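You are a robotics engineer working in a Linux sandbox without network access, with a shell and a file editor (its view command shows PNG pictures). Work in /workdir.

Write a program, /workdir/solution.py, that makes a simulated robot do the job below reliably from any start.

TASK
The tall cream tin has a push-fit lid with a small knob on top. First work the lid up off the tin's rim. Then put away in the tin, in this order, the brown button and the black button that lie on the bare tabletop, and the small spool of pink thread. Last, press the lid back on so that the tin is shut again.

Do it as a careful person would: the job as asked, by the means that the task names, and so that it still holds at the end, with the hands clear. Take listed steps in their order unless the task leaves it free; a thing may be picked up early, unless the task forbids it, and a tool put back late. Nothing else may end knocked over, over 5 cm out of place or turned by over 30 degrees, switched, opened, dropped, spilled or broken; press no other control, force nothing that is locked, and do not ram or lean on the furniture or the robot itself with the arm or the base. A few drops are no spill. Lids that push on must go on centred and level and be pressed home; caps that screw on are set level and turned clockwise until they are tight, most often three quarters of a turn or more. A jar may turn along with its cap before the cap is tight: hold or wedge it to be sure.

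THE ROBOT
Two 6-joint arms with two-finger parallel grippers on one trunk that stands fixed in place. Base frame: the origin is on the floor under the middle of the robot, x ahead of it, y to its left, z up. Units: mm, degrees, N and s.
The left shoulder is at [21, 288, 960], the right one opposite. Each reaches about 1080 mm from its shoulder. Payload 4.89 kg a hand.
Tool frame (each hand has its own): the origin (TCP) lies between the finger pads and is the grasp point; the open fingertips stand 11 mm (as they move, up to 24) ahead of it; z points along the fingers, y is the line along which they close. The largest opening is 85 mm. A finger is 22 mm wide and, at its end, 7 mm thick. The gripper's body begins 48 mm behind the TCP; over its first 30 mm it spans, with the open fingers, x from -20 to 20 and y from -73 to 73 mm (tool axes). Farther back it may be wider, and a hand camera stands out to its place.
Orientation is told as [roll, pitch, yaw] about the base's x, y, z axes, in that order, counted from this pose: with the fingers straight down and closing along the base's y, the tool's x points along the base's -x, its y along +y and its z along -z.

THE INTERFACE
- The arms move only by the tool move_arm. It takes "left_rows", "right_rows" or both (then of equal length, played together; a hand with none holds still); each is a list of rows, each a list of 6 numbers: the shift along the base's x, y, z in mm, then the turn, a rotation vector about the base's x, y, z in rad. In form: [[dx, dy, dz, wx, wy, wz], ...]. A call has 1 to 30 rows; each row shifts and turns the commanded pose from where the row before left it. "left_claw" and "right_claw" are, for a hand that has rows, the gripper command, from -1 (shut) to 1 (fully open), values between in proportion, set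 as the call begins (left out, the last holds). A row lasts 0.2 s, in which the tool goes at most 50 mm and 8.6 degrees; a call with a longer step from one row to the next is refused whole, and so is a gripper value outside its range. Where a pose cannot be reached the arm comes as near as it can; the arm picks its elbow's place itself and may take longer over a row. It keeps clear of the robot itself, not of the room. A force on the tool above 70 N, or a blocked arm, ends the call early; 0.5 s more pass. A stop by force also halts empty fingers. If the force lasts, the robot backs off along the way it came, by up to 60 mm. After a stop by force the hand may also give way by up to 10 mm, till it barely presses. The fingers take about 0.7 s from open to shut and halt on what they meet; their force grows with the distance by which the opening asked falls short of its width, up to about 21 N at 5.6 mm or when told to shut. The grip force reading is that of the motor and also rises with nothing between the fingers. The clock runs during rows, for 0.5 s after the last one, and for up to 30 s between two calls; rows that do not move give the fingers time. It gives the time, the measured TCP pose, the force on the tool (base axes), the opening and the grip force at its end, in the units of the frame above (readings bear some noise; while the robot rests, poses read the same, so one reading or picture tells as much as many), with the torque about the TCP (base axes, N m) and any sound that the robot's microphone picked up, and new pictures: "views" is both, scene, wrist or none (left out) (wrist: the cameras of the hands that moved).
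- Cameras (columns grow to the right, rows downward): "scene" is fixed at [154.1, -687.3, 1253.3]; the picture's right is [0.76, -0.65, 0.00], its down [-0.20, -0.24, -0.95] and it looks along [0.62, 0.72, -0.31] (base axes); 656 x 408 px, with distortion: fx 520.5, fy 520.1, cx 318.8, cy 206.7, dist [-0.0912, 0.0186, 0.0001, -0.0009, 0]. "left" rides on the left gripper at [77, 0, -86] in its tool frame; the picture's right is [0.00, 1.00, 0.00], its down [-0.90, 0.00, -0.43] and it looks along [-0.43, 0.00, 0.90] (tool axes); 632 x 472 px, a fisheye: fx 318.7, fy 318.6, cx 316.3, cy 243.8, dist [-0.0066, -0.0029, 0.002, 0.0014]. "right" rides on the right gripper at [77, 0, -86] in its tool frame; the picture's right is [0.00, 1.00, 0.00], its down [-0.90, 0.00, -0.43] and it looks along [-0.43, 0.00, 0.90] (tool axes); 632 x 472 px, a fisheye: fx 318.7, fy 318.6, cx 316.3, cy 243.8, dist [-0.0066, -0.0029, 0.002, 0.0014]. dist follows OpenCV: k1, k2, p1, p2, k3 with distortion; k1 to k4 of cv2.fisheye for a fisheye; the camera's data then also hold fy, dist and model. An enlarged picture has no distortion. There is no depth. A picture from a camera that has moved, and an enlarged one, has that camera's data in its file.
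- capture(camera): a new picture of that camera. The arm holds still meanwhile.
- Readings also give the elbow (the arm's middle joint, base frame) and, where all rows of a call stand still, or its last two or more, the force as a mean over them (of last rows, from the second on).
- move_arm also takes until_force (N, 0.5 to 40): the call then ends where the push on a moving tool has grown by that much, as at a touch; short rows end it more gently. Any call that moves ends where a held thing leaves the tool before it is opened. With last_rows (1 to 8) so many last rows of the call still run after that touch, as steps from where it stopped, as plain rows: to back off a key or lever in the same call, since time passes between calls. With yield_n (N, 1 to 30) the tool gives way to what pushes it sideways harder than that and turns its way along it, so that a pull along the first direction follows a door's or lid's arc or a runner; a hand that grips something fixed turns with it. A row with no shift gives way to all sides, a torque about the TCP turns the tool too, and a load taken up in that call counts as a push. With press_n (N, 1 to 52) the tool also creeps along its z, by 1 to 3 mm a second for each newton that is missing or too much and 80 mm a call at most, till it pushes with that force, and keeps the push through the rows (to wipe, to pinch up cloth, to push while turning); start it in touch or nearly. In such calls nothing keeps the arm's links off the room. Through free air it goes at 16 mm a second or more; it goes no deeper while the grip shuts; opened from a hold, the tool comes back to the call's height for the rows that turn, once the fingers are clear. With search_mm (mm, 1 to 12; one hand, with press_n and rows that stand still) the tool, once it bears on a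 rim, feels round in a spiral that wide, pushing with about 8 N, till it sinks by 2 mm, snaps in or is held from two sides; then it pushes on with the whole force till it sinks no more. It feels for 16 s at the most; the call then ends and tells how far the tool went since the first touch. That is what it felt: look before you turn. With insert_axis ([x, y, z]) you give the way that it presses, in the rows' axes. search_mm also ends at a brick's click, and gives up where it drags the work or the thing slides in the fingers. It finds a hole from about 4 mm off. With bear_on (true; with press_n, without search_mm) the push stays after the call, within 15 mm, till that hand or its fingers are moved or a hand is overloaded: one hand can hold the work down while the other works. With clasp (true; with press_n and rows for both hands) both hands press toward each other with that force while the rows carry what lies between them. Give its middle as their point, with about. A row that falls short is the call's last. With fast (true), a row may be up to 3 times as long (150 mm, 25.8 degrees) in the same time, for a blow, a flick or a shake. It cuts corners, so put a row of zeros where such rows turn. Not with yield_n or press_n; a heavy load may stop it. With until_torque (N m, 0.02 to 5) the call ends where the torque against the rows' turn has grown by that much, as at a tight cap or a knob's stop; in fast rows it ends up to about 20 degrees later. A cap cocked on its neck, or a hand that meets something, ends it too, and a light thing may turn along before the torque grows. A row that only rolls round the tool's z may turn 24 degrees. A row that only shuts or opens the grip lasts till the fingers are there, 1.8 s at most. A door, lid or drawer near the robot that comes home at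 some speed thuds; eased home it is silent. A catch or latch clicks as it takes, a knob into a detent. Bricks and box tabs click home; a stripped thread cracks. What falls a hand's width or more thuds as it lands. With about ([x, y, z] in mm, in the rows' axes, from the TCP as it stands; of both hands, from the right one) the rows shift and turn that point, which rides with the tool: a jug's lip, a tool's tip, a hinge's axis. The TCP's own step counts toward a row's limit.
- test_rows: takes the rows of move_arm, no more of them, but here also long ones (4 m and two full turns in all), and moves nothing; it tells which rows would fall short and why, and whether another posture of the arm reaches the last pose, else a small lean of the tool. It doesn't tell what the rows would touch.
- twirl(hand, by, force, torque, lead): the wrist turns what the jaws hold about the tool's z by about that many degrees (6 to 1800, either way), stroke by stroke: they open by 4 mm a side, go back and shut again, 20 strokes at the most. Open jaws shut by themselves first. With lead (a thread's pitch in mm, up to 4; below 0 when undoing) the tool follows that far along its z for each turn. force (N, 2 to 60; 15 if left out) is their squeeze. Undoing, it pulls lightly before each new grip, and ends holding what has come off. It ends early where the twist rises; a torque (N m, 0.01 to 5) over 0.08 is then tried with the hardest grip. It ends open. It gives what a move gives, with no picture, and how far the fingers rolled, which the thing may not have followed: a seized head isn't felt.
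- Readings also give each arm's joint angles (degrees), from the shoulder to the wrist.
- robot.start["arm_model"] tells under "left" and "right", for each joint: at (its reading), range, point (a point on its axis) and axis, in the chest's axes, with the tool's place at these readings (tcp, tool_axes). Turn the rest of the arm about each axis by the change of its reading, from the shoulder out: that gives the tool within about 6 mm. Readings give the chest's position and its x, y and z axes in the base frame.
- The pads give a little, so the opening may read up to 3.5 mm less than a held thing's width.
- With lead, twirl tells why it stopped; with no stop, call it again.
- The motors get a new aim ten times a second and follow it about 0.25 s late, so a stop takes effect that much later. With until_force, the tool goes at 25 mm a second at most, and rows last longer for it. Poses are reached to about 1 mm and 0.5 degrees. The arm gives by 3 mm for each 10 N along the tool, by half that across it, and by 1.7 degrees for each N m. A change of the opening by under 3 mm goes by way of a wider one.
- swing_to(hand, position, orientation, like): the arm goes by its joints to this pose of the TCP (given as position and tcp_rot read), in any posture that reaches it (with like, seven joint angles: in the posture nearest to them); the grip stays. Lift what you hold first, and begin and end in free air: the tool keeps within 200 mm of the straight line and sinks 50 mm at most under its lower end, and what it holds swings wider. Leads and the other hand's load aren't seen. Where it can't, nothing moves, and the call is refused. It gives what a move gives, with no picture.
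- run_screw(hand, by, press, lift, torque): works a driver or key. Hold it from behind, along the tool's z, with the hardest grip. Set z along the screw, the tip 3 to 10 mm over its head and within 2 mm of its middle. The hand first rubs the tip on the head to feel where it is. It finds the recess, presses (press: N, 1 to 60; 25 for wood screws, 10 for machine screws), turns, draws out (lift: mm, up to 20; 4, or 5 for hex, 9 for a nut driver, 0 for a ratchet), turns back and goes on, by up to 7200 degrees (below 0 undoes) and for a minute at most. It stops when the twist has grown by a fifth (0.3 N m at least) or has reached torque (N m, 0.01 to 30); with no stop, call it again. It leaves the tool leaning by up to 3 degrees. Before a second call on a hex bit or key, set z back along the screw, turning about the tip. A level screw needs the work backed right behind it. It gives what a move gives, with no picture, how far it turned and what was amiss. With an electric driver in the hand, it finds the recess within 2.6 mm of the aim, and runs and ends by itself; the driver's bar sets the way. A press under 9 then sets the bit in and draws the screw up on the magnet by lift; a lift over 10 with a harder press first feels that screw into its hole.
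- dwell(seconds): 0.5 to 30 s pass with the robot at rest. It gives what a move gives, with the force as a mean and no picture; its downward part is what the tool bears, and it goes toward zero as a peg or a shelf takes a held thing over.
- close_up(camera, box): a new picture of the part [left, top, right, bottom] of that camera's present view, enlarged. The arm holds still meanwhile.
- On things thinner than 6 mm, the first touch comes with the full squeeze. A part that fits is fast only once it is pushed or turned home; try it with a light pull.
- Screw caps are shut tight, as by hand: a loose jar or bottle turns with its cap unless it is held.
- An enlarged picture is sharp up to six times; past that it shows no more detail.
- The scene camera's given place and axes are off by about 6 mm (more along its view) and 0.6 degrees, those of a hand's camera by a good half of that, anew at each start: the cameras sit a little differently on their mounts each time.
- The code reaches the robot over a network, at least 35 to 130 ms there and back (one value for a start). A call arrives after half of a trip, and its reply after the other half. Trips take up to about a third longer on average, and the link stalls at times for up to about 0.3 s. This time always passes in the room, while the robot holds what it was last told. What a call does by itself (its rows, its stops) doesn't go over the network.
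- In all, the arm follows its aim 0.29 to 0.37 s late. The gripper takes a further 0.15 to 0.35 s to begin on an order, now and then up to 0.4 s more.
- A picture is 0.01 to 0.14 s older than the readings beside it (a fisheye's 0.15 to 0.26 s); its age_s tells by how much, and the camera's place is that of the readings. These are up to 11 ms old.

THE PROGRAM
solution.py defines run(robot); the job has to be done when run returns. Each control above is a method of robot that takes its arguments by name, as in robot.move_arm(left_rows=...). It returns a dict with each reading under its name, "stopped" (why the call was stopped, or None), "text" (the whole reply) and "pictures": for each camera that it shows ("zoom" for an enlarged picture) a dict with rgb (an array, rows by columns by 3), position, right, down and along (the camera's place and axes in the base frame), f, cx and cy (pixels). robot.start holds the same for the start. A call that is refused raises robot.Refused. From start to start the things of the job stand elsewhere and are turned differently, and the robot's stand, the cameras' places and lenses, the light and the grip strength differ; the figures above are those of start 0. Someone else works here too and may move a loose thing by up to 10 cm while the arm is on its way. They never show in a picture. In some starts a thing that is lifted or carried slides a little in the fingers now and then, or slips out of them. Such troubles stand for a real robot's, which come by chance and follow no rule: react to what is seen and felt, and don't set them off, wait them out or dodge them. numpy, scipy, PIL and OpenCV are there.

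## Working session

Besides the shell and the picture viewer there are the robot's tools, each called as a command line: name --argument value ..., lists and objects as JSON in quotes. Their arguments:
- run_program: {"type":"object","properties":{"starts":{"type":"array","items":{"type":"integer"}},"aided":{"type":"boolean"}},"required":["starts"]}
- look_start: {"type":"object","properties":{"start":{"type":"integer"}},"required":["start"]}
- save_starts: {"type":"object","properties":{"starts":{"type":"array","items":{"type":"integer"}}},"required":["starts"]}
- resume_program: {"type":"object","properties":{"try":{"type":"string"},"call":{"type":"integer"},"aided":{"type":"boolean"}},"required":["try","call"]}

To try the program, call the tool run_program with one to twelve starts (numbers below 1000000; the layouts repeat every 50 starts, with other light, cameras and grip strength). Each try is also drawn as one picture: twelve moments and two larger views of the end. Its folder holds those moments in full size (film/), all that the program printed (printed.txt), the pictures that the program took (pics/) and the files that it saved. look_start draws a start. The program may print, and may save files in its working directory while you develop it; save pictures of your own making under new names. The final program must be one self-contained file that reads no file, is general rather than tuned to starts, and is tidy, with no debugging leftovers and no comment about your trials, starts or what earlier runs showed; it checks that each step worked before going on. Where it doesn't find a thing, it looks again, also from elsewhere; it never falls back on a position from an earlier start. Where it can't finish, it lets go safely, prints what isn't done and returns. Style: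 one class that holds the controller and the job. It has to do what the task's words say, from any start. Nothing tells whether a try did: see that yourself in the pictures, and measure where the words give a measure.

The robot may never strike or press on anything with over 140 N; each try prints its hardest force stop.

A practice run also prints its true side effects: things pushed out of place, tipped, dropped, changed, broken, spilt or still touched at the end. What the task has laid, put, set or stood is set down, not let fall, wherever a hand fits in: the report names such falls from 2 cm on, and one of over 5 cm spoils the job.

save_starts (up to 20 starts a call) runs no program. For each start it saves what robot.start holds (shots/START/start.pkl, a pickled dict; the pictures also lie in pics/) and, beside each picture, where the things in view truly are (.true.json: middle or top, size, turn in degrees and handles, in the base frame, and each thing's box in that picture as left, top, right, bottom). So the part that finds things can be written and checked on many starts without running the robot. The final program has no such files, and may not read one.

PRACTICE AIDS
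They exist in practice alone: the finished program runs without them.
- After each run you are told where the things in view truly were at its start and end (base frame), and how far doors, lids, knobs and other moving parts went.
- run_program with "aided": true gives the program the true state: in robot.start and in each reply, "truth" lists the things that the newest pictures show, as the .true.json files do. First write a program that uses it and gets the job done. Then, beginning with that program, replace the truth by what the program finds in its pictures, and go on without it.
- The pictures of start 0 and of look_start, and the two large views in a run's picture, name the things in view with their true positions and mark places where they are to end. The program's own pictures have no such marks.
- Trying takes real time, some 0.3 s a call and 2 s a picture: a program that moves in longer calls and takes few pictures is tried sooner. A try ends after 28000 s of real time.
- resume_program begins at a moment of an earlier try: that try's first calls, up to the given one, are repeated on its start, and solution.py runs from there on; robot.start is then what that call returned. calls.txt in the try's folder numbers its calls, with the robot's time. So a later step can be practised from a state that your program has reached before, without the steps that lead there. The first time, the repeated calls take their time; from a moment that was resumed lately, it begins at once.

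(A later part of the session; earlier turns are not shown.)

```bash
cd /workdir; sed -n 420,1100p dev/sol.py
```

```text
            for name in ORDER:
                self.put_away(name)
                self.to_do.pop(0)
            self.shut_tin()
            self.to_do.pop(0)
        except (RuntimeError, self.robot.Refused) as trouble:
            print(f"Stopped: {trouble}. Not done: {'; '.join(self.to_do)}.")
            self.let_go()
        for hand in SIDE:
            self.rest(hand)
        if not self.to_do:
            print("Done: both buttons and the spool are in the tin, and its lid is pressed home.")

    # Moving

    def pose(self, hand):
        """The hand's measured pose."""
        place = np.array(self.reading[f"{hand}_position"], float)
        turn = Rotation.from_euler("xyz", self.reading[f"{hand}_tcp_rot"], degrees=True)
        along = turn.apply([0, 0, -1])
        aside = np.linalg.norm(along[:2]) + 1e-9
        lean = along[:2] / aside * np.degrees(np.arctan2(aside, -along[2]))
        yaw, bearing = (leaning(lean).inv() * turn).as_rotvec(degrees=True)[2], heading(hand, place)
        return np.r_[place, (yaw - bearing + 180) % 360 - 180 + bearing, lean]

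    def width(self, hand):
        return self.reading[f"{hand}_width"]

    def play(self, hand, rows, width=None, **options):
        """Play rows on one hand. False if they were cut short."""
        if width is not None:
            options[f"{hand}_claw"] = float(np.clip(width / 42.5 - 1, -1, 1))
        for first in range(0, len(rows), 30):
            self.reading = self.robot.move_arm(**{f"{hand}_rows": rows[first:first + 30].tolist()}, **options)
            if self.reading["stopped"]:
                return False
        return True

    def move(self, hand, goal, step=40, width=None, **options):
        """Go straight to a pose, by so many mm a row. False if the hand was stopped on the way."""
        start = self.pose(hand)
        count = int(np.linalg.norm(goal[:3] - start[:3]) / step) + 1
        while True:
            poses = np.vstack([start, leant_to_reach(hand, np.linspace(start, goal, count + 1)[1:])])
            axes = tool_axes(poses)
            turns = Rotation.from_matrix(axes[1:] @ np.swapaxes(axes[:-1], 1, 2)).as_rotvec()
            if np.degrees(np.linalg.norm(turns, axis=1)).max() < 8 or count > 80:
                return self.play(hand, np.c_[np.diff(poses[:, :3], axis=0), turns], width, **options)
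            count += 1

    def settle(self, hand, goal, within):
        """Go to a pose, and correct what is left till the hand is so close to it."""
        for _ in range(6):
            if not self.move(hand, goal, step=15):
                return False
            if distance(self.pose(hand), goal) < within:
                break
        return True

    def rise(self, hand, height=TRANSIT, step=30):
        pose = self.pose(hand)
        return pose[2] > height - 3 or self.move(hand, raised(pose, height - pose[2]), step)

    def travel(self, hand, goal, width=None):
        """Take an empty hand over everything to a pose, with the other arm out of the way."""
        self.rest("left" if hand == "right" else "right")
        if not (self.rise(hand) and self.move(hand, goal, width=width)):
            raise RuntimeError(f"the {hand} arm was stopped on its way")

    def rest(self, hand):
        goal = hand_pose([470, SIDE[hand] * 480, 1130], 0, 0)
        if distance(self.pose(hand), goal) > 30:
            self.rise(hand)
            self.move(hand, goal, step=45)

    def touch(self, hand, goal, force=3):
        """Go slowly toward a pose. True if the hand met something on the way."""
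        return not self.move(hand, goal, step=4, until_force=force)

    def grip(self, hand, width):
        self.play(hand, np.zeros((4, 6)), width)

    def holds(self):
        """Whether the load is still between the fingers."""
        if self.load and self.width(self.load.hand) < 2:
            self.load = None
        return self.load is not None

    # Seeing

    def shoot(self, hand):
        self.play(hand, np.zeros((1, 6)))
        picture = self.robot.capture(camera=hand)["pictures"][hand]
        return SimpleNamespace(picture=picture, pose=self.pose(hand), width=self.width(hand))

    def look(self, hand):
        return room_view(self.shoot(hand), self.mounts[hand])

    def sweep(self):
        """Views of the whole work area from both hands. The first sweep also calibrates their cameras."""
        views = []
        for hand, side in SIDE.items():
            shots = []
            for x, y, z, tilt, width in [(800, 320, 1070, -6, 85), (790, 290, 1110, 20, 85),
                                         (790, 90, 1110, 20, 30), (800, 110, 1070, -6, 30)]:
                self.travel(hand, hand_pose([x, side * y, z], 0, tilt), width)
                shots.append(self.shoot(hand))
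            if hand not in self.mounts:
                self.mounts[hand] = fit_mount(shots)
            views += [room_view(shot, self.mounts[hand]) for shot in shots]
        return views

    def look_round(self, place, aside=0):
        """Views of a place from two sides, by the nearer hand."""
        hand, views = min(SIDE, key=lambda hand: distance(place, ARM_BASE[hand])), []
        bearing = heading(hand, place)
        for side in (-1, 1):
            spot = place[:2] - aside * direction(bearing + 90 * side)
            way = spot - ARM_BASE[hand][:2]
            spot = ARM_BASE[hand][:2] + way * min(1, 930 / np.linalg.norm(way))
            self.travel(hand, hand_pose([*spot, TRANSIT + 30], bearing + 60 * side, 0), 85)
            views.append(self.look(hand))
        return views

    def spot(self, name, views, middle=WORK_MIDDLE, half=WORK_HALF):
        """Look for a thing in these views round a place, and note its pose. False if it isn't seen."""
        others = {other: pose for other, pose in self.at.items() if other != name and "button" not in other}
        if name == "tin":
            pose = self.spot_mouth(views, middle, half)
        elif name == "lid":
            pose = self.spot_lid(views, middle, half)
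        elif name == "spool":
            pose = self.spot_spool([without(view, others) for view in views], middle, half)
        else:
            pose = self.spot_button(name, [without(view, others) for view in views], middle, half)
        if pose is None:
            return False
        self.at[name] = pose
        if name == "lid" and pose[2] > LID_HOME - 3:
            self.at["tin"] = np.r_[pose[:2], TABLE, 0, 0]
        return True

    @staticmethod
    def agreed_fit(views, shape, place, least, **options):
        """The pose of a round body near a place, if its outline fits in most of the nearest views."""
        pose = np.r_[place[:2], place[2] - shape[0][1], 0, 0]
        fits = [fit_outline(view, shape, pose, **options) for view in facing(views, place)[:3]]
        good = [pose for pose, share in fits if share > least]
        return np.mean(good, 0) if 2 * len(good) >= max(len(fits), 1) else None

    def spot_mouth(self, views, middle, half):
        for place in find_discs(views, level_grid(middle, np.add(half, 60), 2.5, RIM), darkness, 46, 60, 0.1):
            pose = self.agreed_fit(views, MOUTH, place, 0.6, reach=10)
            if pose is not None:
                return pose
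        return None

    def spot_lid(self, views, middle, half):
        last = self.at.get("lid")
        for foot in (LID_HOME, TABLE) if last is None else (LID_HOME if last[2] > LID_HOME - 3 else TABLE,):
            for place in find_discs(views, level_grid(middle, half, 2, foot + KNOB_MIDDLE), warmth, 6, 18, 0.08):
                pose = self.agreed_fit(views, KNOB, raised(place, KNOB[0][1] - KNOB_MIDDLE), 0.5)
                if pose is None:
                    continue
                dome = np.array([body_points([(radius, 25)], pose) for radius in (24, 32, 40)])
                plain = [np.nanmean(abs(np.diff(darkness(sample(view, dome)))) < 0.1) for view in facing(views, place)[:3]]
                rim = [fit_outline(view, LID, pose, reach=4)[1] for view in facing(views, place)[:3]]
                if np.mean(plain) > 0.55 and np.mean(rim) > 0.25:
                    return pose
        return None

    def spot_spool(self, views, middle, half):
        places = find_discs(views, level_grid(middle, half, 2, TABLE + 16), pinkness, 5, 30, 0.04)[:4]
        if "spool" in self.at:
            places = [self.at["spool"][:3], *places]
        for place in places:
            near = facing(views, place)[:3]
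            if near:
                pose, match = fit_spool(near, place)
                if match > 0.35:
                    return pose
        return None

    def spot_button(self, name, views, middle, half):
        for place in find_discs(views, level_grid(middle, half, 2, TABLE + 2), darkness, 8, 16, 0.25):
            pose = self.agreed_fit(views, BUTTON, raised(place, BUTTON[0][1] - 2), 0.55)
            if pose is None:
                continue
            rings = np.array([body_points([(radius, 3)], pose) for radius in (5, 7, 9, 18, 21)])
            tints = []
            for view in facing(views, place)[:3]:
                warm = warmth(sample(view, rings))
                tints.append(np.nanmedian(warm[:3]) - np.nanmedian(warm[3:]))
            if (max(tints) > 0.35) == (name == "brown button"):
                return pose
        return None

    def recheck(self, hand, name):
        """Take a look, and update this thing and those round the hand. False if the thing isn't seen."""
        views, seen = [self.look(hand)], []
        for other in [other for other in SHAPES if other in self.at]:
            covered = other == "tin" and self.lid_on()
            if not covered and distance(self.at[other], self.pose(hand)) < 230:
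                if self.spot(other, views, self.at[other], 125):
                    seen.append(other)
        return name in seen

    def lid_on(self):
        return "lid" in self.at and self.at["lid"][2] > LID_HOME - 3

    def search(self, name, near=None):
        """Find a thing anew: round a likely place, then all over the table, then behind the tin."""
        last = self.at.pop(name, None)
        near = last if near is None else near
        looks = [lambda: self.look_round(near)] * (near is not None) + [self.sweep]
        looks += [lambda: self.look_round(self.at["tin"], 130)] * ("tin" in self.at)
        looks += [lambda y=y: self.look_round(np.array([WORK_MIDDLE[0], y]), 60) for y in (300, 0, -300)]
        for look in looks:
            views = look()
            if "tin" in self.at and name != "lid" and not self.lid_on():
                self.spot("tin", views, self.at["tin"], 125)
            if self.spot(name, views):
                return
        raise RuntimeError(f"the {name} is nowhere to be seen")

    def survey(self):
        """Find the things, and map the table round them."""
        views = self.sweep()
        for name in ("lid", *ORDER[::-1]):
            if not self.spot(name, views):
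                self.search(name)
        self.table = map_table([without(view, self.at) for view in views])

    # Planning

    def gaps(self, poses, balls, skip=None):
        """How far balls on a hand keep from the things and from the clutter, in each of these poses."""
        centres = carried(balls, poses)

        def gap(aside, top):
            return (np.hypot(np.maximum(aside, 0), np.maximum(centres[..., 2] - top, 0)) - balls[:, 3]).min(-1)

        things = [np.full(len(poses), 100.0)]
        for name, pose in self.at.items():
            for shape in SHAPES[name] * (name != skip):
                points = body_points(shape, pose, 12)
                things.append(gap(distance(centres, pose) - distance(points, pose).max(), points[:, 2].max()))
        return np.min(things, 0), gap(look_up(self.table, self.table.clutter, centres), TABLE + 80)

    def tilt_over_tin(self, hand):
        """The least tilt with which a hand reaches over the tin, with a load that clears the rim."""
        tilts = np.arange(0, 46.0)
        tin = self.at["tin"]
        fine = in_reach(hand, hand_pose([*tin[:2], RIM + 62], heading(hand, tin), tilts, pad_point(21, tilts, 10.5)))
        return tilts[np.argmax(fine)] if fine.any() else 90

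    def tin_hand(self):
        return min(SIDE, key=lambda hand: self.tilt_over_tin(hand) + distance(self.at["tin"], ARM_BASE[hand]) / 1000)

    def serves_tin(self, hand):
        return hand == self.tin_hand() or self.tilt_over_tin(hand) <= 20

    def holds_on(self, name):
        """The ways to hold a thing: (height on it, height over the fingers' lowest corner, width, opening, yaw)."""
        pose = self.at[name]
        if name == "lid":
            return [(KNOB_MIDDLE, 10.5, 21, 48, None)]
        if name != "spool":
            return [(3, 2.6, 22, 40, None)]
        if not pose[3:].any():
            return [(41, 19, 28, 48, None)]
        axis = np.degrees(np.arctan2(pose[4], pose[3]))
        return [(14, 11, 27, 48, axis), (14, 11, 43, 62, axis + 90)]

    def plan_grasp(self, name, hands=tuple(SIDE)):
        """The best way to pick a thing up: in reach, clear of the rest, and as upright as may be."""
        pose, plans = self.at[name], []
        foot = pose[2] if name == "lid" else TABLE
        for hand in hands:
            bearing = heading(hand, pose)
            tilts = np.arange(self.tilt_over_tin(hand) if name == "lid" else -30, 33.0, 2)
            for height, over, width, opening, yaw in self.holds_on(name) * bool(len(tilts)):
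                turns = np.arange(-150, 151, 10) if yaw is None else (yaw - bearing + np.array([180, 0])) % 360 - 180
                turn, tilt = (values.ravel() for values in np.meshgrid(turns, tilts))
                offsets = pad_point(width, tilt, over)
                poses = hand_pose([*pose[:2], foot + height], bearing + turn, tilt, offsets)
                things, clutter = self.gaps(poses, hand_balls(opening), "tin" if name == "lid" and self.lid_on() else name)
                if name == "lid":
                    things = self.gaps(poses, hand_balls(opening), name)[0] if not self.lid_on() else 0 * things + 100
                cost = abs(tilt) + 0.03 * abs(turn) + 0.2 * width + 12 * (not self.serves_tin(hand))
                cost += 2 * np.maximum(14 - things, 0) + 60 * (things < 3) + 0.7 * np.maximum(14 - clutter, 0)
                cost += 1000 * (~in_reach(hand, raised(poses, 20)) | (abs(turn) > 155))
                best = np.argmin(cost)
                plans.append(SimpleNamespace(name=name, hand=hand, pose=poses[best], tilt=tilt[best], offset=offsets[best],
                                             height=height, width=width, opening=opening, cost=cost[best]))
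        plan = min(plans, key=lambda plan: plan.cost, default=None)
        if plan is None or plan.cost > 1000:
            raise RuntimeError(f"the {name} is out of reach")
        return plan

    def load_balls(self):
        """The hand that holds the load, and the load, as balls."""
        load = self.load
        down = tool_axes(load.pose).T @ [0, 0, -1]
        if load.name == "lid":
            rings = body_points([(46, -29), (20, -29)], np.zeros(5), 16) @ tool_axes(load.pose)
            extra = np.c_[load.offset + rings, np.full(len(rings), 10)]
        elif load.name == "spool":
            extra = [[*(load.offset + down * max(load.height - 21.5, 0)), 26]]
        else:
            extra = [[*load.offset, 12]]
        return np.vstack([hand_balls(load.width + 9), extra])

    def plan_set_down(self):
        """The pose in which to stand the load on free table: the lid aside, a small thing for the other hand."""
        load, table = self.load, self.table
        places = table.grid[::4, ::4].reshape(-1, 3)
        poses = hand_pose(raised(places, load.height), heading(load.hand, places), load.tilt, load.offset)
        size, wanted = (56, 45) if load.name == "lid" else (14, 85)
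        room = np.minimum(table.edge, table.clutter)[::4, ::4].ravel() - size
        things, clutter = self.gaps(poses, self.load_balls())
        cost = 3 * np.maximum(wanted - room, 0) + 3 * np.maximum(50 - things, 0) + np.maximum(30 - clutter, 0)
        cost += 0.15 * distance(places, self.pose(load.hand)) + np.maximum(175 - distance(places, self.at["tin"]), 0)
        cost += 1000 * ((room < 8) | (things < 8) | ~in_reach(load.hand, raised(poses, 175 if load.name == "lid" else 40)))
        if load.name == "lid":
            for name in ORDER:
                cost += 0.3 * np.maximum(300 - distance(places, self.at[name]), 0) if name in self.at else 0
        else:
            cost += 1.5 * np.maximum(distance(places, ARM_BASE[self.tin_hand()]) - 885, 0)
        if cost.min() > 1000:
            raise RuntimeError(f"there is no free place for the {load.name}")
        return places[np.argmin(cost)], poses[np.argmin(cost)]

    def plan_release(self):
        """The deepest pose in the tin from which the fingers can let the load go."""
        hand, tin, balls = self.load.hand, self.at["tin"], self.load_balls()
        yaw = heading(hand, tin)
        shift, tilt = (values.ravel() for values in np.meshgrid(np.arange(-10, 31, 2.5), np.arange(0, 34.0)))
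        poses = hand_pose(np.c_[tin[:2] + shift[:, None] * direction(yaw), 0 * shift], yaw, tilt)
        centres, radii = carried(balls, poses), balls[:, 3] + 4
        inside = np.maximum(MOUTH[0][0] - distance(centres, tin), 0)
        lowest = RIM + np.sqrt(np.maximum(radii ** 2 - inside ** 2, 0)) - centres[..., 2]
        poses[:, 2] = np.where(inside < radii, lowest, TABLE).max(1)
        fine = in_reach(hand, raised(poses, RIM + 40 - poses[:, 2:3]))
        return poses[np.argmin(poses[:, 2] + 0.2 * tilt + 1000 * ~fine)]

    # Handling

    def pick_up(self, name, hands=tuple(SIDE)):
        """Look at a thing from above and from close by, and grip it."""
        for _ in range(8):
            plan = self.plan_grasp(name, hands)
            hand, before = plan.hand, dict(self.at)
            self.travel(hand, raised(plan.pose, max(TRANSIT - plan.pose[2], 60)), plan.opening)
            if not self.recheck(hand, name):
                self.search(name)
                continue
            if any(distance(self.at[other], before[other]) > 12 for other in before):
                continue
            self.move(hand, raised(plan.pose, 45), step=25)
            if not self.recheck(hand, name) or distance(self.at[name], before[name]) > 15:
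                continue
            if self.close_on(plan):
                return
        raise RuntimeError(f"the {name} could not be picked up")

    def close_on(self, plan):
        """Lower the open fingers round a thing and shut them. False, and open again, if they don't hold it."""
        hand, name = plan.hand, plan.name
        point = [*self.at[name][:2], (self.at[name][2] if name == "lid" else TABLE) + plan.height]
        goal = hand_pose(point, plan.pose[3], plan.tilt, plan.offset)
        flat = "button" in name
        self.settle(hand, raised(goal, 8 if flat else 26), 1.2)
        met = self.touch(hand, raised(goal, -6 * flat))
        if self.pose(hand)[2] > goal[2] + (1.8 if flat else 5) and met:
            return False
        if flat:
            self.move(hand, raised(self.pose(hand), tip_reach(plan.width) - tip_reach(plan.opening) + 0.3))
        self.grip(hand, 0)
        if abs(self.width(hand) - plan.width) > (4 if name != "spool" else 22):
            self.grip(hand, plan.opening)
            return False
        plan.width = self.width(hand)
        self.load = plan
        del self.at[name]
        return True

    def carry(self, goal):
        """Take the load to just over a pose, clear of everything. False if it is lost on the way."""
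        hand, balls = self.load.hand, self.load_balls()
        start = self.pose(hand)
        for height in np.arange(max(start[2] + 20, goal[2]), TRANSIT + 15, 5):
            way = np.linspace(start, goal, 25)
            way[:, 2] = height
            things, clutter = self.gaps(way, balls)
            if things.min() > 14 and clutter.min() > min(8, clutter[0], clutter[-1]) - 1:
                break
        self.rise(hand, height, step=20)
        if self.holds():
            self.move(hand, way[-1], step=30)
        return self.holds()

    def set_down(self):
        """Stand the load on a free place. False if it is lost on the way."""
        load = self.load
        place, goal = self.plan_set_down()
        if not self.carry(raised(goal, 20)):
            return False
        self.move(load.hand, raised(goal, 14), step=20)
        if not self.holds():
            return False
        self.touch(load.hand, raised(goal, -6), force=2)
        self.grip(load.hand, load.opening)
        self.load = None
        lying = load.name == "spool" and load.height < 20
        self.at[load.name] = np.r_[place[:2], TABLE + (load.name == "spool") * (14 if lying else 21.5), 0, 0]
        return True

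    def let_go(self):
        """Stand whatever is held on the table."""
        if self.holds():
            try:
                self.set_down()
            except (RuntimeError, self.robot.Refused):
                self.touch(self.load.hand, raised(self.load.pose, 0))
                self.grip(self.load.hand, self.load.opening)

    # The steps

    def open_tin(self):
        for _ in range(5):
            self.pick_up("lid", [self.tin_hand()])
            hand = self.load.hand
            self.move(hand, raised(self.pose(hand), 8), step=2)
            self.play(hand, np.zeros((4, 6)))
            self.move(hand, raised(self.pose(hand), 18), step=5)
            if not (self.holds() and self.set_down()):
                self.search("lid", self.pose(hand))
            if not self.lid_on():
                return
        raise RuntimeError("the lid does not stay off")

    def put_away(self, name):
        hands = tuple(SIDE)
        for _ in range(8):
            self.pick_up(name, hands)
            hand = self.load.hand
            if not self.serves_tin(hand):
                if self.set_down():
                    hands = [self.tin_hand()]
                    continue
            elif self.lower_into_tin():
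                return
            hands = tuple(SIDE)
            self.search(name, self.pose(hand))
        raise RuntimeError(f"the {name} keeps slipping from the fingers")

    def lower_into_tin(self):
        """Let the load go deep in the tin. False if it is lost outside."""
        load, hand = self.load, self.load.hand
        hang = 50 if load.name == "spool" else 28
        for _ in range(4):
            goal, before = self.plan_release(), self.at["tin"]
            if not self.carry(raised(goal, RIM + hang + 14 - goal[2])):
                return False
            seen = self.spot("tin", [self.look(hand)], before, 125)
            if not self.holds():
                return False
            if not seen or distance(self.at["tin"], before) > 10:
                continue
            goal = self.plan_release()
            self.settle(hand, raised(goal, RIM + hang - 20 - goal[2] + 22), 1.5)
            if self.holds():
                self.touch(hand, goal)
            if self.holds() and self.pose(hand)[2] > RIM + hang - 25:
                continue
            self.grip(hand, load.width + 9)
            self.grip(hand, 0)
            if not self.holds():
                return True
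        raise RuntimeError(f"the {load.name} could not be lowered into the tin")

    def shut_tin(self):
        for _ in range(6):
            self.pick_up("lid", [self.tin_hand()])
            hand = self.load.hand
            if self.seat_lid() and self.press_lid(hand):
                return
            if self.holds() and self.set_down():
                continue
            self.search("lid", self.pose(hand))
        raise RuntimeError("the lid does not go on")

    def seat_lid(self):
        """Line the held lid up with the rim and push it on. False if it doesn't go on."""
        load, hand, tin = self.load, self.load.hand, self.at["tin"]
        yaw = heading(hand, tin)
        sides = [tin[:2] + 85 * direction(yaw + turn) for turn in (-100, 100)]
        side = min(sides, key=lambda side: distance(side, self.pose(hand)))
        if not self.carry(hand_pose([*side, RIM + 18 + KNOB_MIDDLE], yaw, load.tilt, load.offset)):
            return False
        view, pose = self.look(hand), self.pose(hand)
        expected = np.r_[raised(pose[:3] + tool_axes(pose) @ load.offset, -KNOB_MIDDLE), 0, 0]
        lid, share = fit_outline(view, LID, expected, slack=(3, 3, 1.5, 1.5, 1.5))
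        if not (self.holds() and self.spot("tin", [without(view, {"lid": lid})], tin, 125)):
            return False
        if share < 0.3 or distance(self.at["tin"], tin) > 30 or np.linalg.norm(lid[3:]) > 4:
            return False
        foot = tool_axes(pose).T @ (lid[:3] - pose[:3])
        over = hand_pose([*self.at["tin"][:2], RIM], yaw, load.tilt, foot)
        self.move(hand, raised(over, 14), step=20)
        for _ in range(6):
            if not self.settle(hand, raised(over, 4), 0.5):
                return False
            self.touch(hand, raised(over, -10), force=2)
            if not self.holds():
                return False
            if self.pose(hand)[2] < over[2] - 7:
                self.touch(hand, raised(self.pose(hand), -14), force=12)
                self.grip(hand, load.opening)
                self.load = None
                self.at["lid"] = np.r_[self.at["tin"][:2], LID_HOME, 0, 0]
                return True
            self.move(hand, raised(self.pose(hand), 4))
        return False

    def press_lid(self, hand):
        """Press on the knob with shut fingers. True if the lid then sits at its full depth."""
        self.move(hand, raised(self.pose(hand), 30), step=15)
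        if not self.recheck(hand, "lid"):
            return False
        tin, tilt = self.at["tin"], np.array(self.tilt_over_tin(hand))
        goal = hand_pose([*tin[:2], LID_HOME + KNOB_TOP + 0.5], heading(hand, tin), tilt, pad_point(0, tilt, 0.5))
        self.grip(hand, 0)
        self.settle(hand, raised(goal, 14), 1.5)
        self.touch(hand, raised(goal, -10), force=15)
        return abs(self.pose(hand)[2] - goal[2]) < 3


def run(robot):
    TinJob(robot).run()
```

```bash
cd /workdir; cat mk.sh; cat dev/wrap.py; cat dev/off.py; cat dev/ed.py; cat dev/t10.py; cat dev/t11.py; ls dev shots; cat mont.py
```

```text
#!/bin/bash
# build the development version: mk.sh "seat_lid press_lid"
cd /workdir; (cat dev/sol.py; echo "VERBOSE = '$1'.split(); CHEAT = ${2:-0}"; cat dev/wrap.py) > solution.py; python3 -m py_compile solution.py


# ---- development wrapper
import pickle, time, traceback
np.set_printoptions(precision=1, suppress=True, linewidth=220)
LOG = dict(shots=[], events=[])
def short(v):
    if isinstance(v, SimpleNamespace): return {k: short(x) for k, x in vars(v).items() if k in ('name','hand','pose','tilt','width','cost')}
    if isinstance(v, np.ndarray): return str(np.round(v, 1))
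    if isinstance(v, (list, tuple)): return [short(x) for x in v][:3]
    if isinstance(v, float): return round(float(v), 1)
    return v
class Dev(TinJob):
    truth = []; depth = 0; calls = 0
    def say(self, *a): print(f"{self.calls:3d} {self.reading['time_s']:6.1f} " + ' ' * self.depth, *a)
    def play(self, hand, rows, width=None, **o):
        ok = super().play(hand, rows, width, **o); r = self.reading; self.calls += 1 + (len(rows) - 1) // 30
        if r.get('heard') or (r['stopped'] and ('until_force' not in o or 'left the' in r['stopped'])) or self.verbose:
            self.say('  .', hand[0], np.round(rows.sum(0)[:3], 1), self.pose(hand), 'w', self.width(hand), 'F', r.get(hand + '_mean force', r[hand + '_force']), 'T', r[hand + '_torque'], (r['stopped'] or '')[:40], r.get('heard', ''))
        return ok
    verbose = False
    def shoot(self, hand):
        self.play(hand, np.zeros((1, 6))); o = self.robot.capture(camera=hand); self.calls += 1
        s = SimpleNamespace(picture=o['pictures'][hand], pose=self.pose(hand), width=self.width(hand))
        self.truth = o.get('truth') or []
        LOG['shots'].append(dict(hand=hand, picture=s.picture, pose=s.pose, width=s.width, truth=self.truth, at=dict(self.at), call=self.calls, load=self.load and vars(self.load)))
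        return s
    def spot(self, name, views, *a):
        ok = super().spot(name, views, *a); msg = ''
        key = {'tin': 'button tin', 'lid': 'lid', 'spool': 'thread spool'}.get(name, 'button')
        T = [t for t in self.truth if t['name'] == key]
        if ok:
            msg = str(self.at[name])
            if T:
                t = min(T, key=lambda t: distance(t['centre'], self.at[name])); e = self.at[name][:2] - t['centre'][:2]
                msg += f" err {e} tz {t['centre'][2]} tilt {t['tilt']}" + (' BIGERR' if np.linalg.norm(e) > 6 else '')
        else: msg = 'MISS ' + str([t['centre'] for t in T])
        if CHEAT and (not ok or 'BIGERR' in msg):
            if 'button' in name:
                T = [t for t in T if distance(t['centre'], self.at['tin']) > 50]
                ref = self.robot.start['truth'][1 + ORDER.index(name)]['centre']
                T = sorted(T, key=lambda t: distance(t['centre'], ref))
            if T:
                c = T[0]['centre']; ok = True
                self.at[name] = np.r_[c[:2], c[2] - 22 if name == 'lid' else TABLE + 21.5 * (name == 'spool'), 0, 0]
                if name == 'lid' and self.lid_on(): self.at['tin'] = np.r_[c[:2], TABLE, 0, 0]
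        self.say('  spot', f"#{len(LOG['shots']) - 1}x{len(views)}", name, msg)
        return ok
def traced(name, verbose=False):
    def f(self, *a, **k):
        if not name.startswith('plan'): self.say(name, short(a) if a else '')
        self.depth += 1; old = self.verbose; self.verbose = verbose or (old and name in ('carry',))
        try: r = getattr(TinJob, name)(self, *a, **k)
        finally: self.depth -= 1; self.verbose = old
        if r is False or name.startswith('plan'): self.say(name, '->', short(r))
        return r
    setattr(Dev, name, f)
for n in 'survey search open_tin put_away pick_up close_on plan_grasp plan_set_down plan_release set_down lower_into_tin shut_tin seat_lid press_lid'.split():
    if hasattr(TinJob, n): traced(n, n in VERBOSE)
_fit = fit_outline
def fit_outline(view, shape, pose, *a, **k):
    r = _fit(view, shape, pose, *a, **k)
    if shape is LID and 'slack' in k: print('      lid fit', np.round(r[0] - pose, 1), round(r[1], 2), 'at', r[0][:3], [(t['centre'], t['tilt']) for t in JOB.truth if t['name'] == 'lid'])
    return r
def run(robot):
    global JOB
    import io, contextlib
    JOB = j = Dev(robot); buf = io.StringIO()
    with contextlib.redirect_stdout(buf):
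        try: j.run()
        except Exception: print(traceback.format_exc())
    text = buf.getvalue(); open('trace.txt', 'w').write(text)
    LOG['mounts'] = j.mounts; LOG['truth'] = robot.start.get('truth')
    for s in LOG['shots']: s['picture'] = {**s['picture'], 'rgb': cv2.imencode('.png', s['picture']['rgb'])[1]}
    pickle.dump(LOG, open('log.pkl', 'wb'))
    print('slips', text.count('left the'), 'searches', text.count(' search '), 'seats', text.count('seat_lid \n'), 'BIGERR', text.count('BIGERR'), 'MISS', text.count('MISS'), 't', j.reading['time_s'], text.strip().splitlines()[-1][:150])
import sys,pickle,glob,time,warnings; sys.path[:0]=['dev','.']
warnings.simplefilter('ignore')
import sol
from sol import *
from mont import mont
np.set_printoptions(precision=2,suppress=True,linewidth=200)
class Run:
    def __init__(s,name):
        s.name=name; s.D=pickle.load(open(glob.glob(f'runs/{name}*/log.pkl')[0] if '_' not in name else f'runs/{name}/log.pkl','rb')); s.S=s.D['shots']; s.c={}
    def shot(s,i):
        e=s.S[i]; p=dict(e['picture']); p['rgb']=cv2.imdecode(p['rgb'],1); return SimpleNamespace(picture=p,pose=e['pose'],width=e['width'])
    def view(s,i):
        sh=s.shot(i); v=room_view(sh,s.D['mounts'][s.S[i]['hand']]); v.raw=sh.picture['rgb']; return v
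    def job(s,i):
        j=TinJob(SimpleNamespace(start={})); j.at=dict(s.S[i]['at']); return j
    def true(s,i,name): return [np.array(t['centre'],float) for t in s.S[i]['truth'] if t['name']==name]
def u8(rgb): return np.ascontiguousarray(np.where(np.isnan(rgb),[0,120,0],rgb).astype(np.uint8)[...,::-1])
def crop(v,P,half=60,scale=3,masked=False):
    c=project(v,np.asarray(P,float)[:3]); im=u8(v.rgb) if masked else np.ascontiguousarray(v.raw[...,::-1])
    return cv2.warpAffine(im,np.c_[np.eye(2)*scale,scale*(half-c)],(int(2*half*scale),)*2,flags=cv2.INTER_CUBIC)
def draw(v,shape,p,half,scale,masked=False):
    m=np.r_[p[:2],p[2]+shape[0][1]]; c=project(v,m); im=crop(v,m,half,scale,masked)
    P=body_points(shape,p); z=p[2]; rays=P-v.eye; flat=v.eye+rays*(z-v.eye[2])/rays[:,2:]; O=flat[np.argmax(flat[:,:2]@ways(72).T,0)]
    for u in (project(v,O)-c+half)*scale: cv2.circle(im,tuple(np.round(u).astype(int)),1,(0,0,255),-1)
    return im
def edit(pairs,f='/workdir/dev/sol.py'):
    s=open(f).read()
    for a,b in pairs:
        assert s.count(a)==1,(s.count(a),a)
        s=s.replace(a,b)
    open(f,'w').write(s)
def swap(start,end,new,f='/workdir/dev/sol.py'):
    s=open(f).read(); assert s.count(start)==1,start
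    a=s.index(start); b=s.index(end,a+1); open(f,'w').write(s[:a]+new+s[b:])
from off import *
for n in sys.argv[1:]:
    r=Run(n); V=[r.view(i) for i in range(8)]; T=r.D['truth']; tin=np.array(T[0]['centre'],float); sp=np.array(T[3]['centre'],float)
    at={'tin':np.r_[tin[:2],TABLE,0,0],'lid':np.r_[tin[:2],LID_HOME,0,0]}
    W=[without(v,at) for v in V]; print(n,[t['centre'][:2] for t in T[:4]])
    P=find_discs(W,level_grid(WORK_MIDDLE,WORK_HALF,2,TABLE+16),pinkness,5,30,.02)
    for p,s in list(zip(P,find_discs.s))[:5]:
        near=facing(W,p)[:3]
        if near: print('  spool',p[:2],s.round(2),*fit_spool(near,p),[round(fit_spool([v],p)[1],2) for v in near] if distance(p,sp)<20 else '')
    at['spool']=np.r_[sp,0,0]; W=[without(v,at) for v in V]
    P=find_discs(W,level_grid(WORK_MIDDLE,WORK_HALF,2,TABLE+2),darkness,8,15,.15)
    for p,s in list(zip(P,find_discs.s))[:5]:
        print('  button',p[:2],s.round(2),[round(float(fit_outline(v,BUTTON,np.r_[p[:2],TABLE,0,0])[1]),2) for v in facing(W,p)[:3]])
from off import *
ims=[]
for n,i in [('013_start0',35),('013_start0',38),('013_start0',41),('013_start3',25),('013_start7',21),('013_start8',23)]:
    r=Run(n); v=r.view(i); t=r.true(i,'lid')[0]; p=np.r_[t[:2],t[2]-22,0,0]; ims.append(draw(v,LID,p,135,2))
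mont(ims,'view/a.jpg',3,1)
dev:
ba.py
base.py
collect.py
e1.py
e2.py
e3.py
e4.py
e5.py
e6.py
e7.py
ed.py
off.py
p1.py
sol.py
t1.py
t10.py
t11.py
t2.py
t3.py
t4.py
t5.py
t6.py
t7.py
t8.py
t9.py
vis.py
wrap.py

shots:
0
1
10
11
12
13
14
15
16
17
18
19
2
20
21
22
23
24
25
26
27
28
29
3
4
5
6
7
8
9
import sys, cv2, numpy as np
def mont(files, out, cols=3, scale=1.0, labels=None):
    ims=[]
    for k,f in enumerate(files):
        im=cv2.imread(f) if isinstance(f,str) else f
        if scale!=1: im=cv2.resize(im,None,fx=scale,fy=scale,interpolation=cv2.INTER_AREA if scale<1 else cv2.INTER_CUBIC)
        im=im.copy()
        cv2.putText(im,(labels[k] if labels else (f[-28:] if isinstance(f,str) else str(k))),(3,14),0,0.45,(0,255,255),1)
        ims.append(im)
    H=max(i.shape[0] for i in ims); W=max(i.shape[1] for i in ims)
    rows=(len(ims)+cols-1)//cols
    M=np.zeros((rows*H,cols*W,3),np.uint8)
    for k,i in enumerate(ims):
        M[(k//cols)*H:(k//cols)*H+i.shape[0],(k%cols)*W:(k%cols)*W+i.shape[1]]=i
    cv2.imwrite(out,M)
if __name__=='__main__':
    mont(sys.argv[4:],sys.argv[1],int(sys.argv[2]),float(sys.argv[3]))
```

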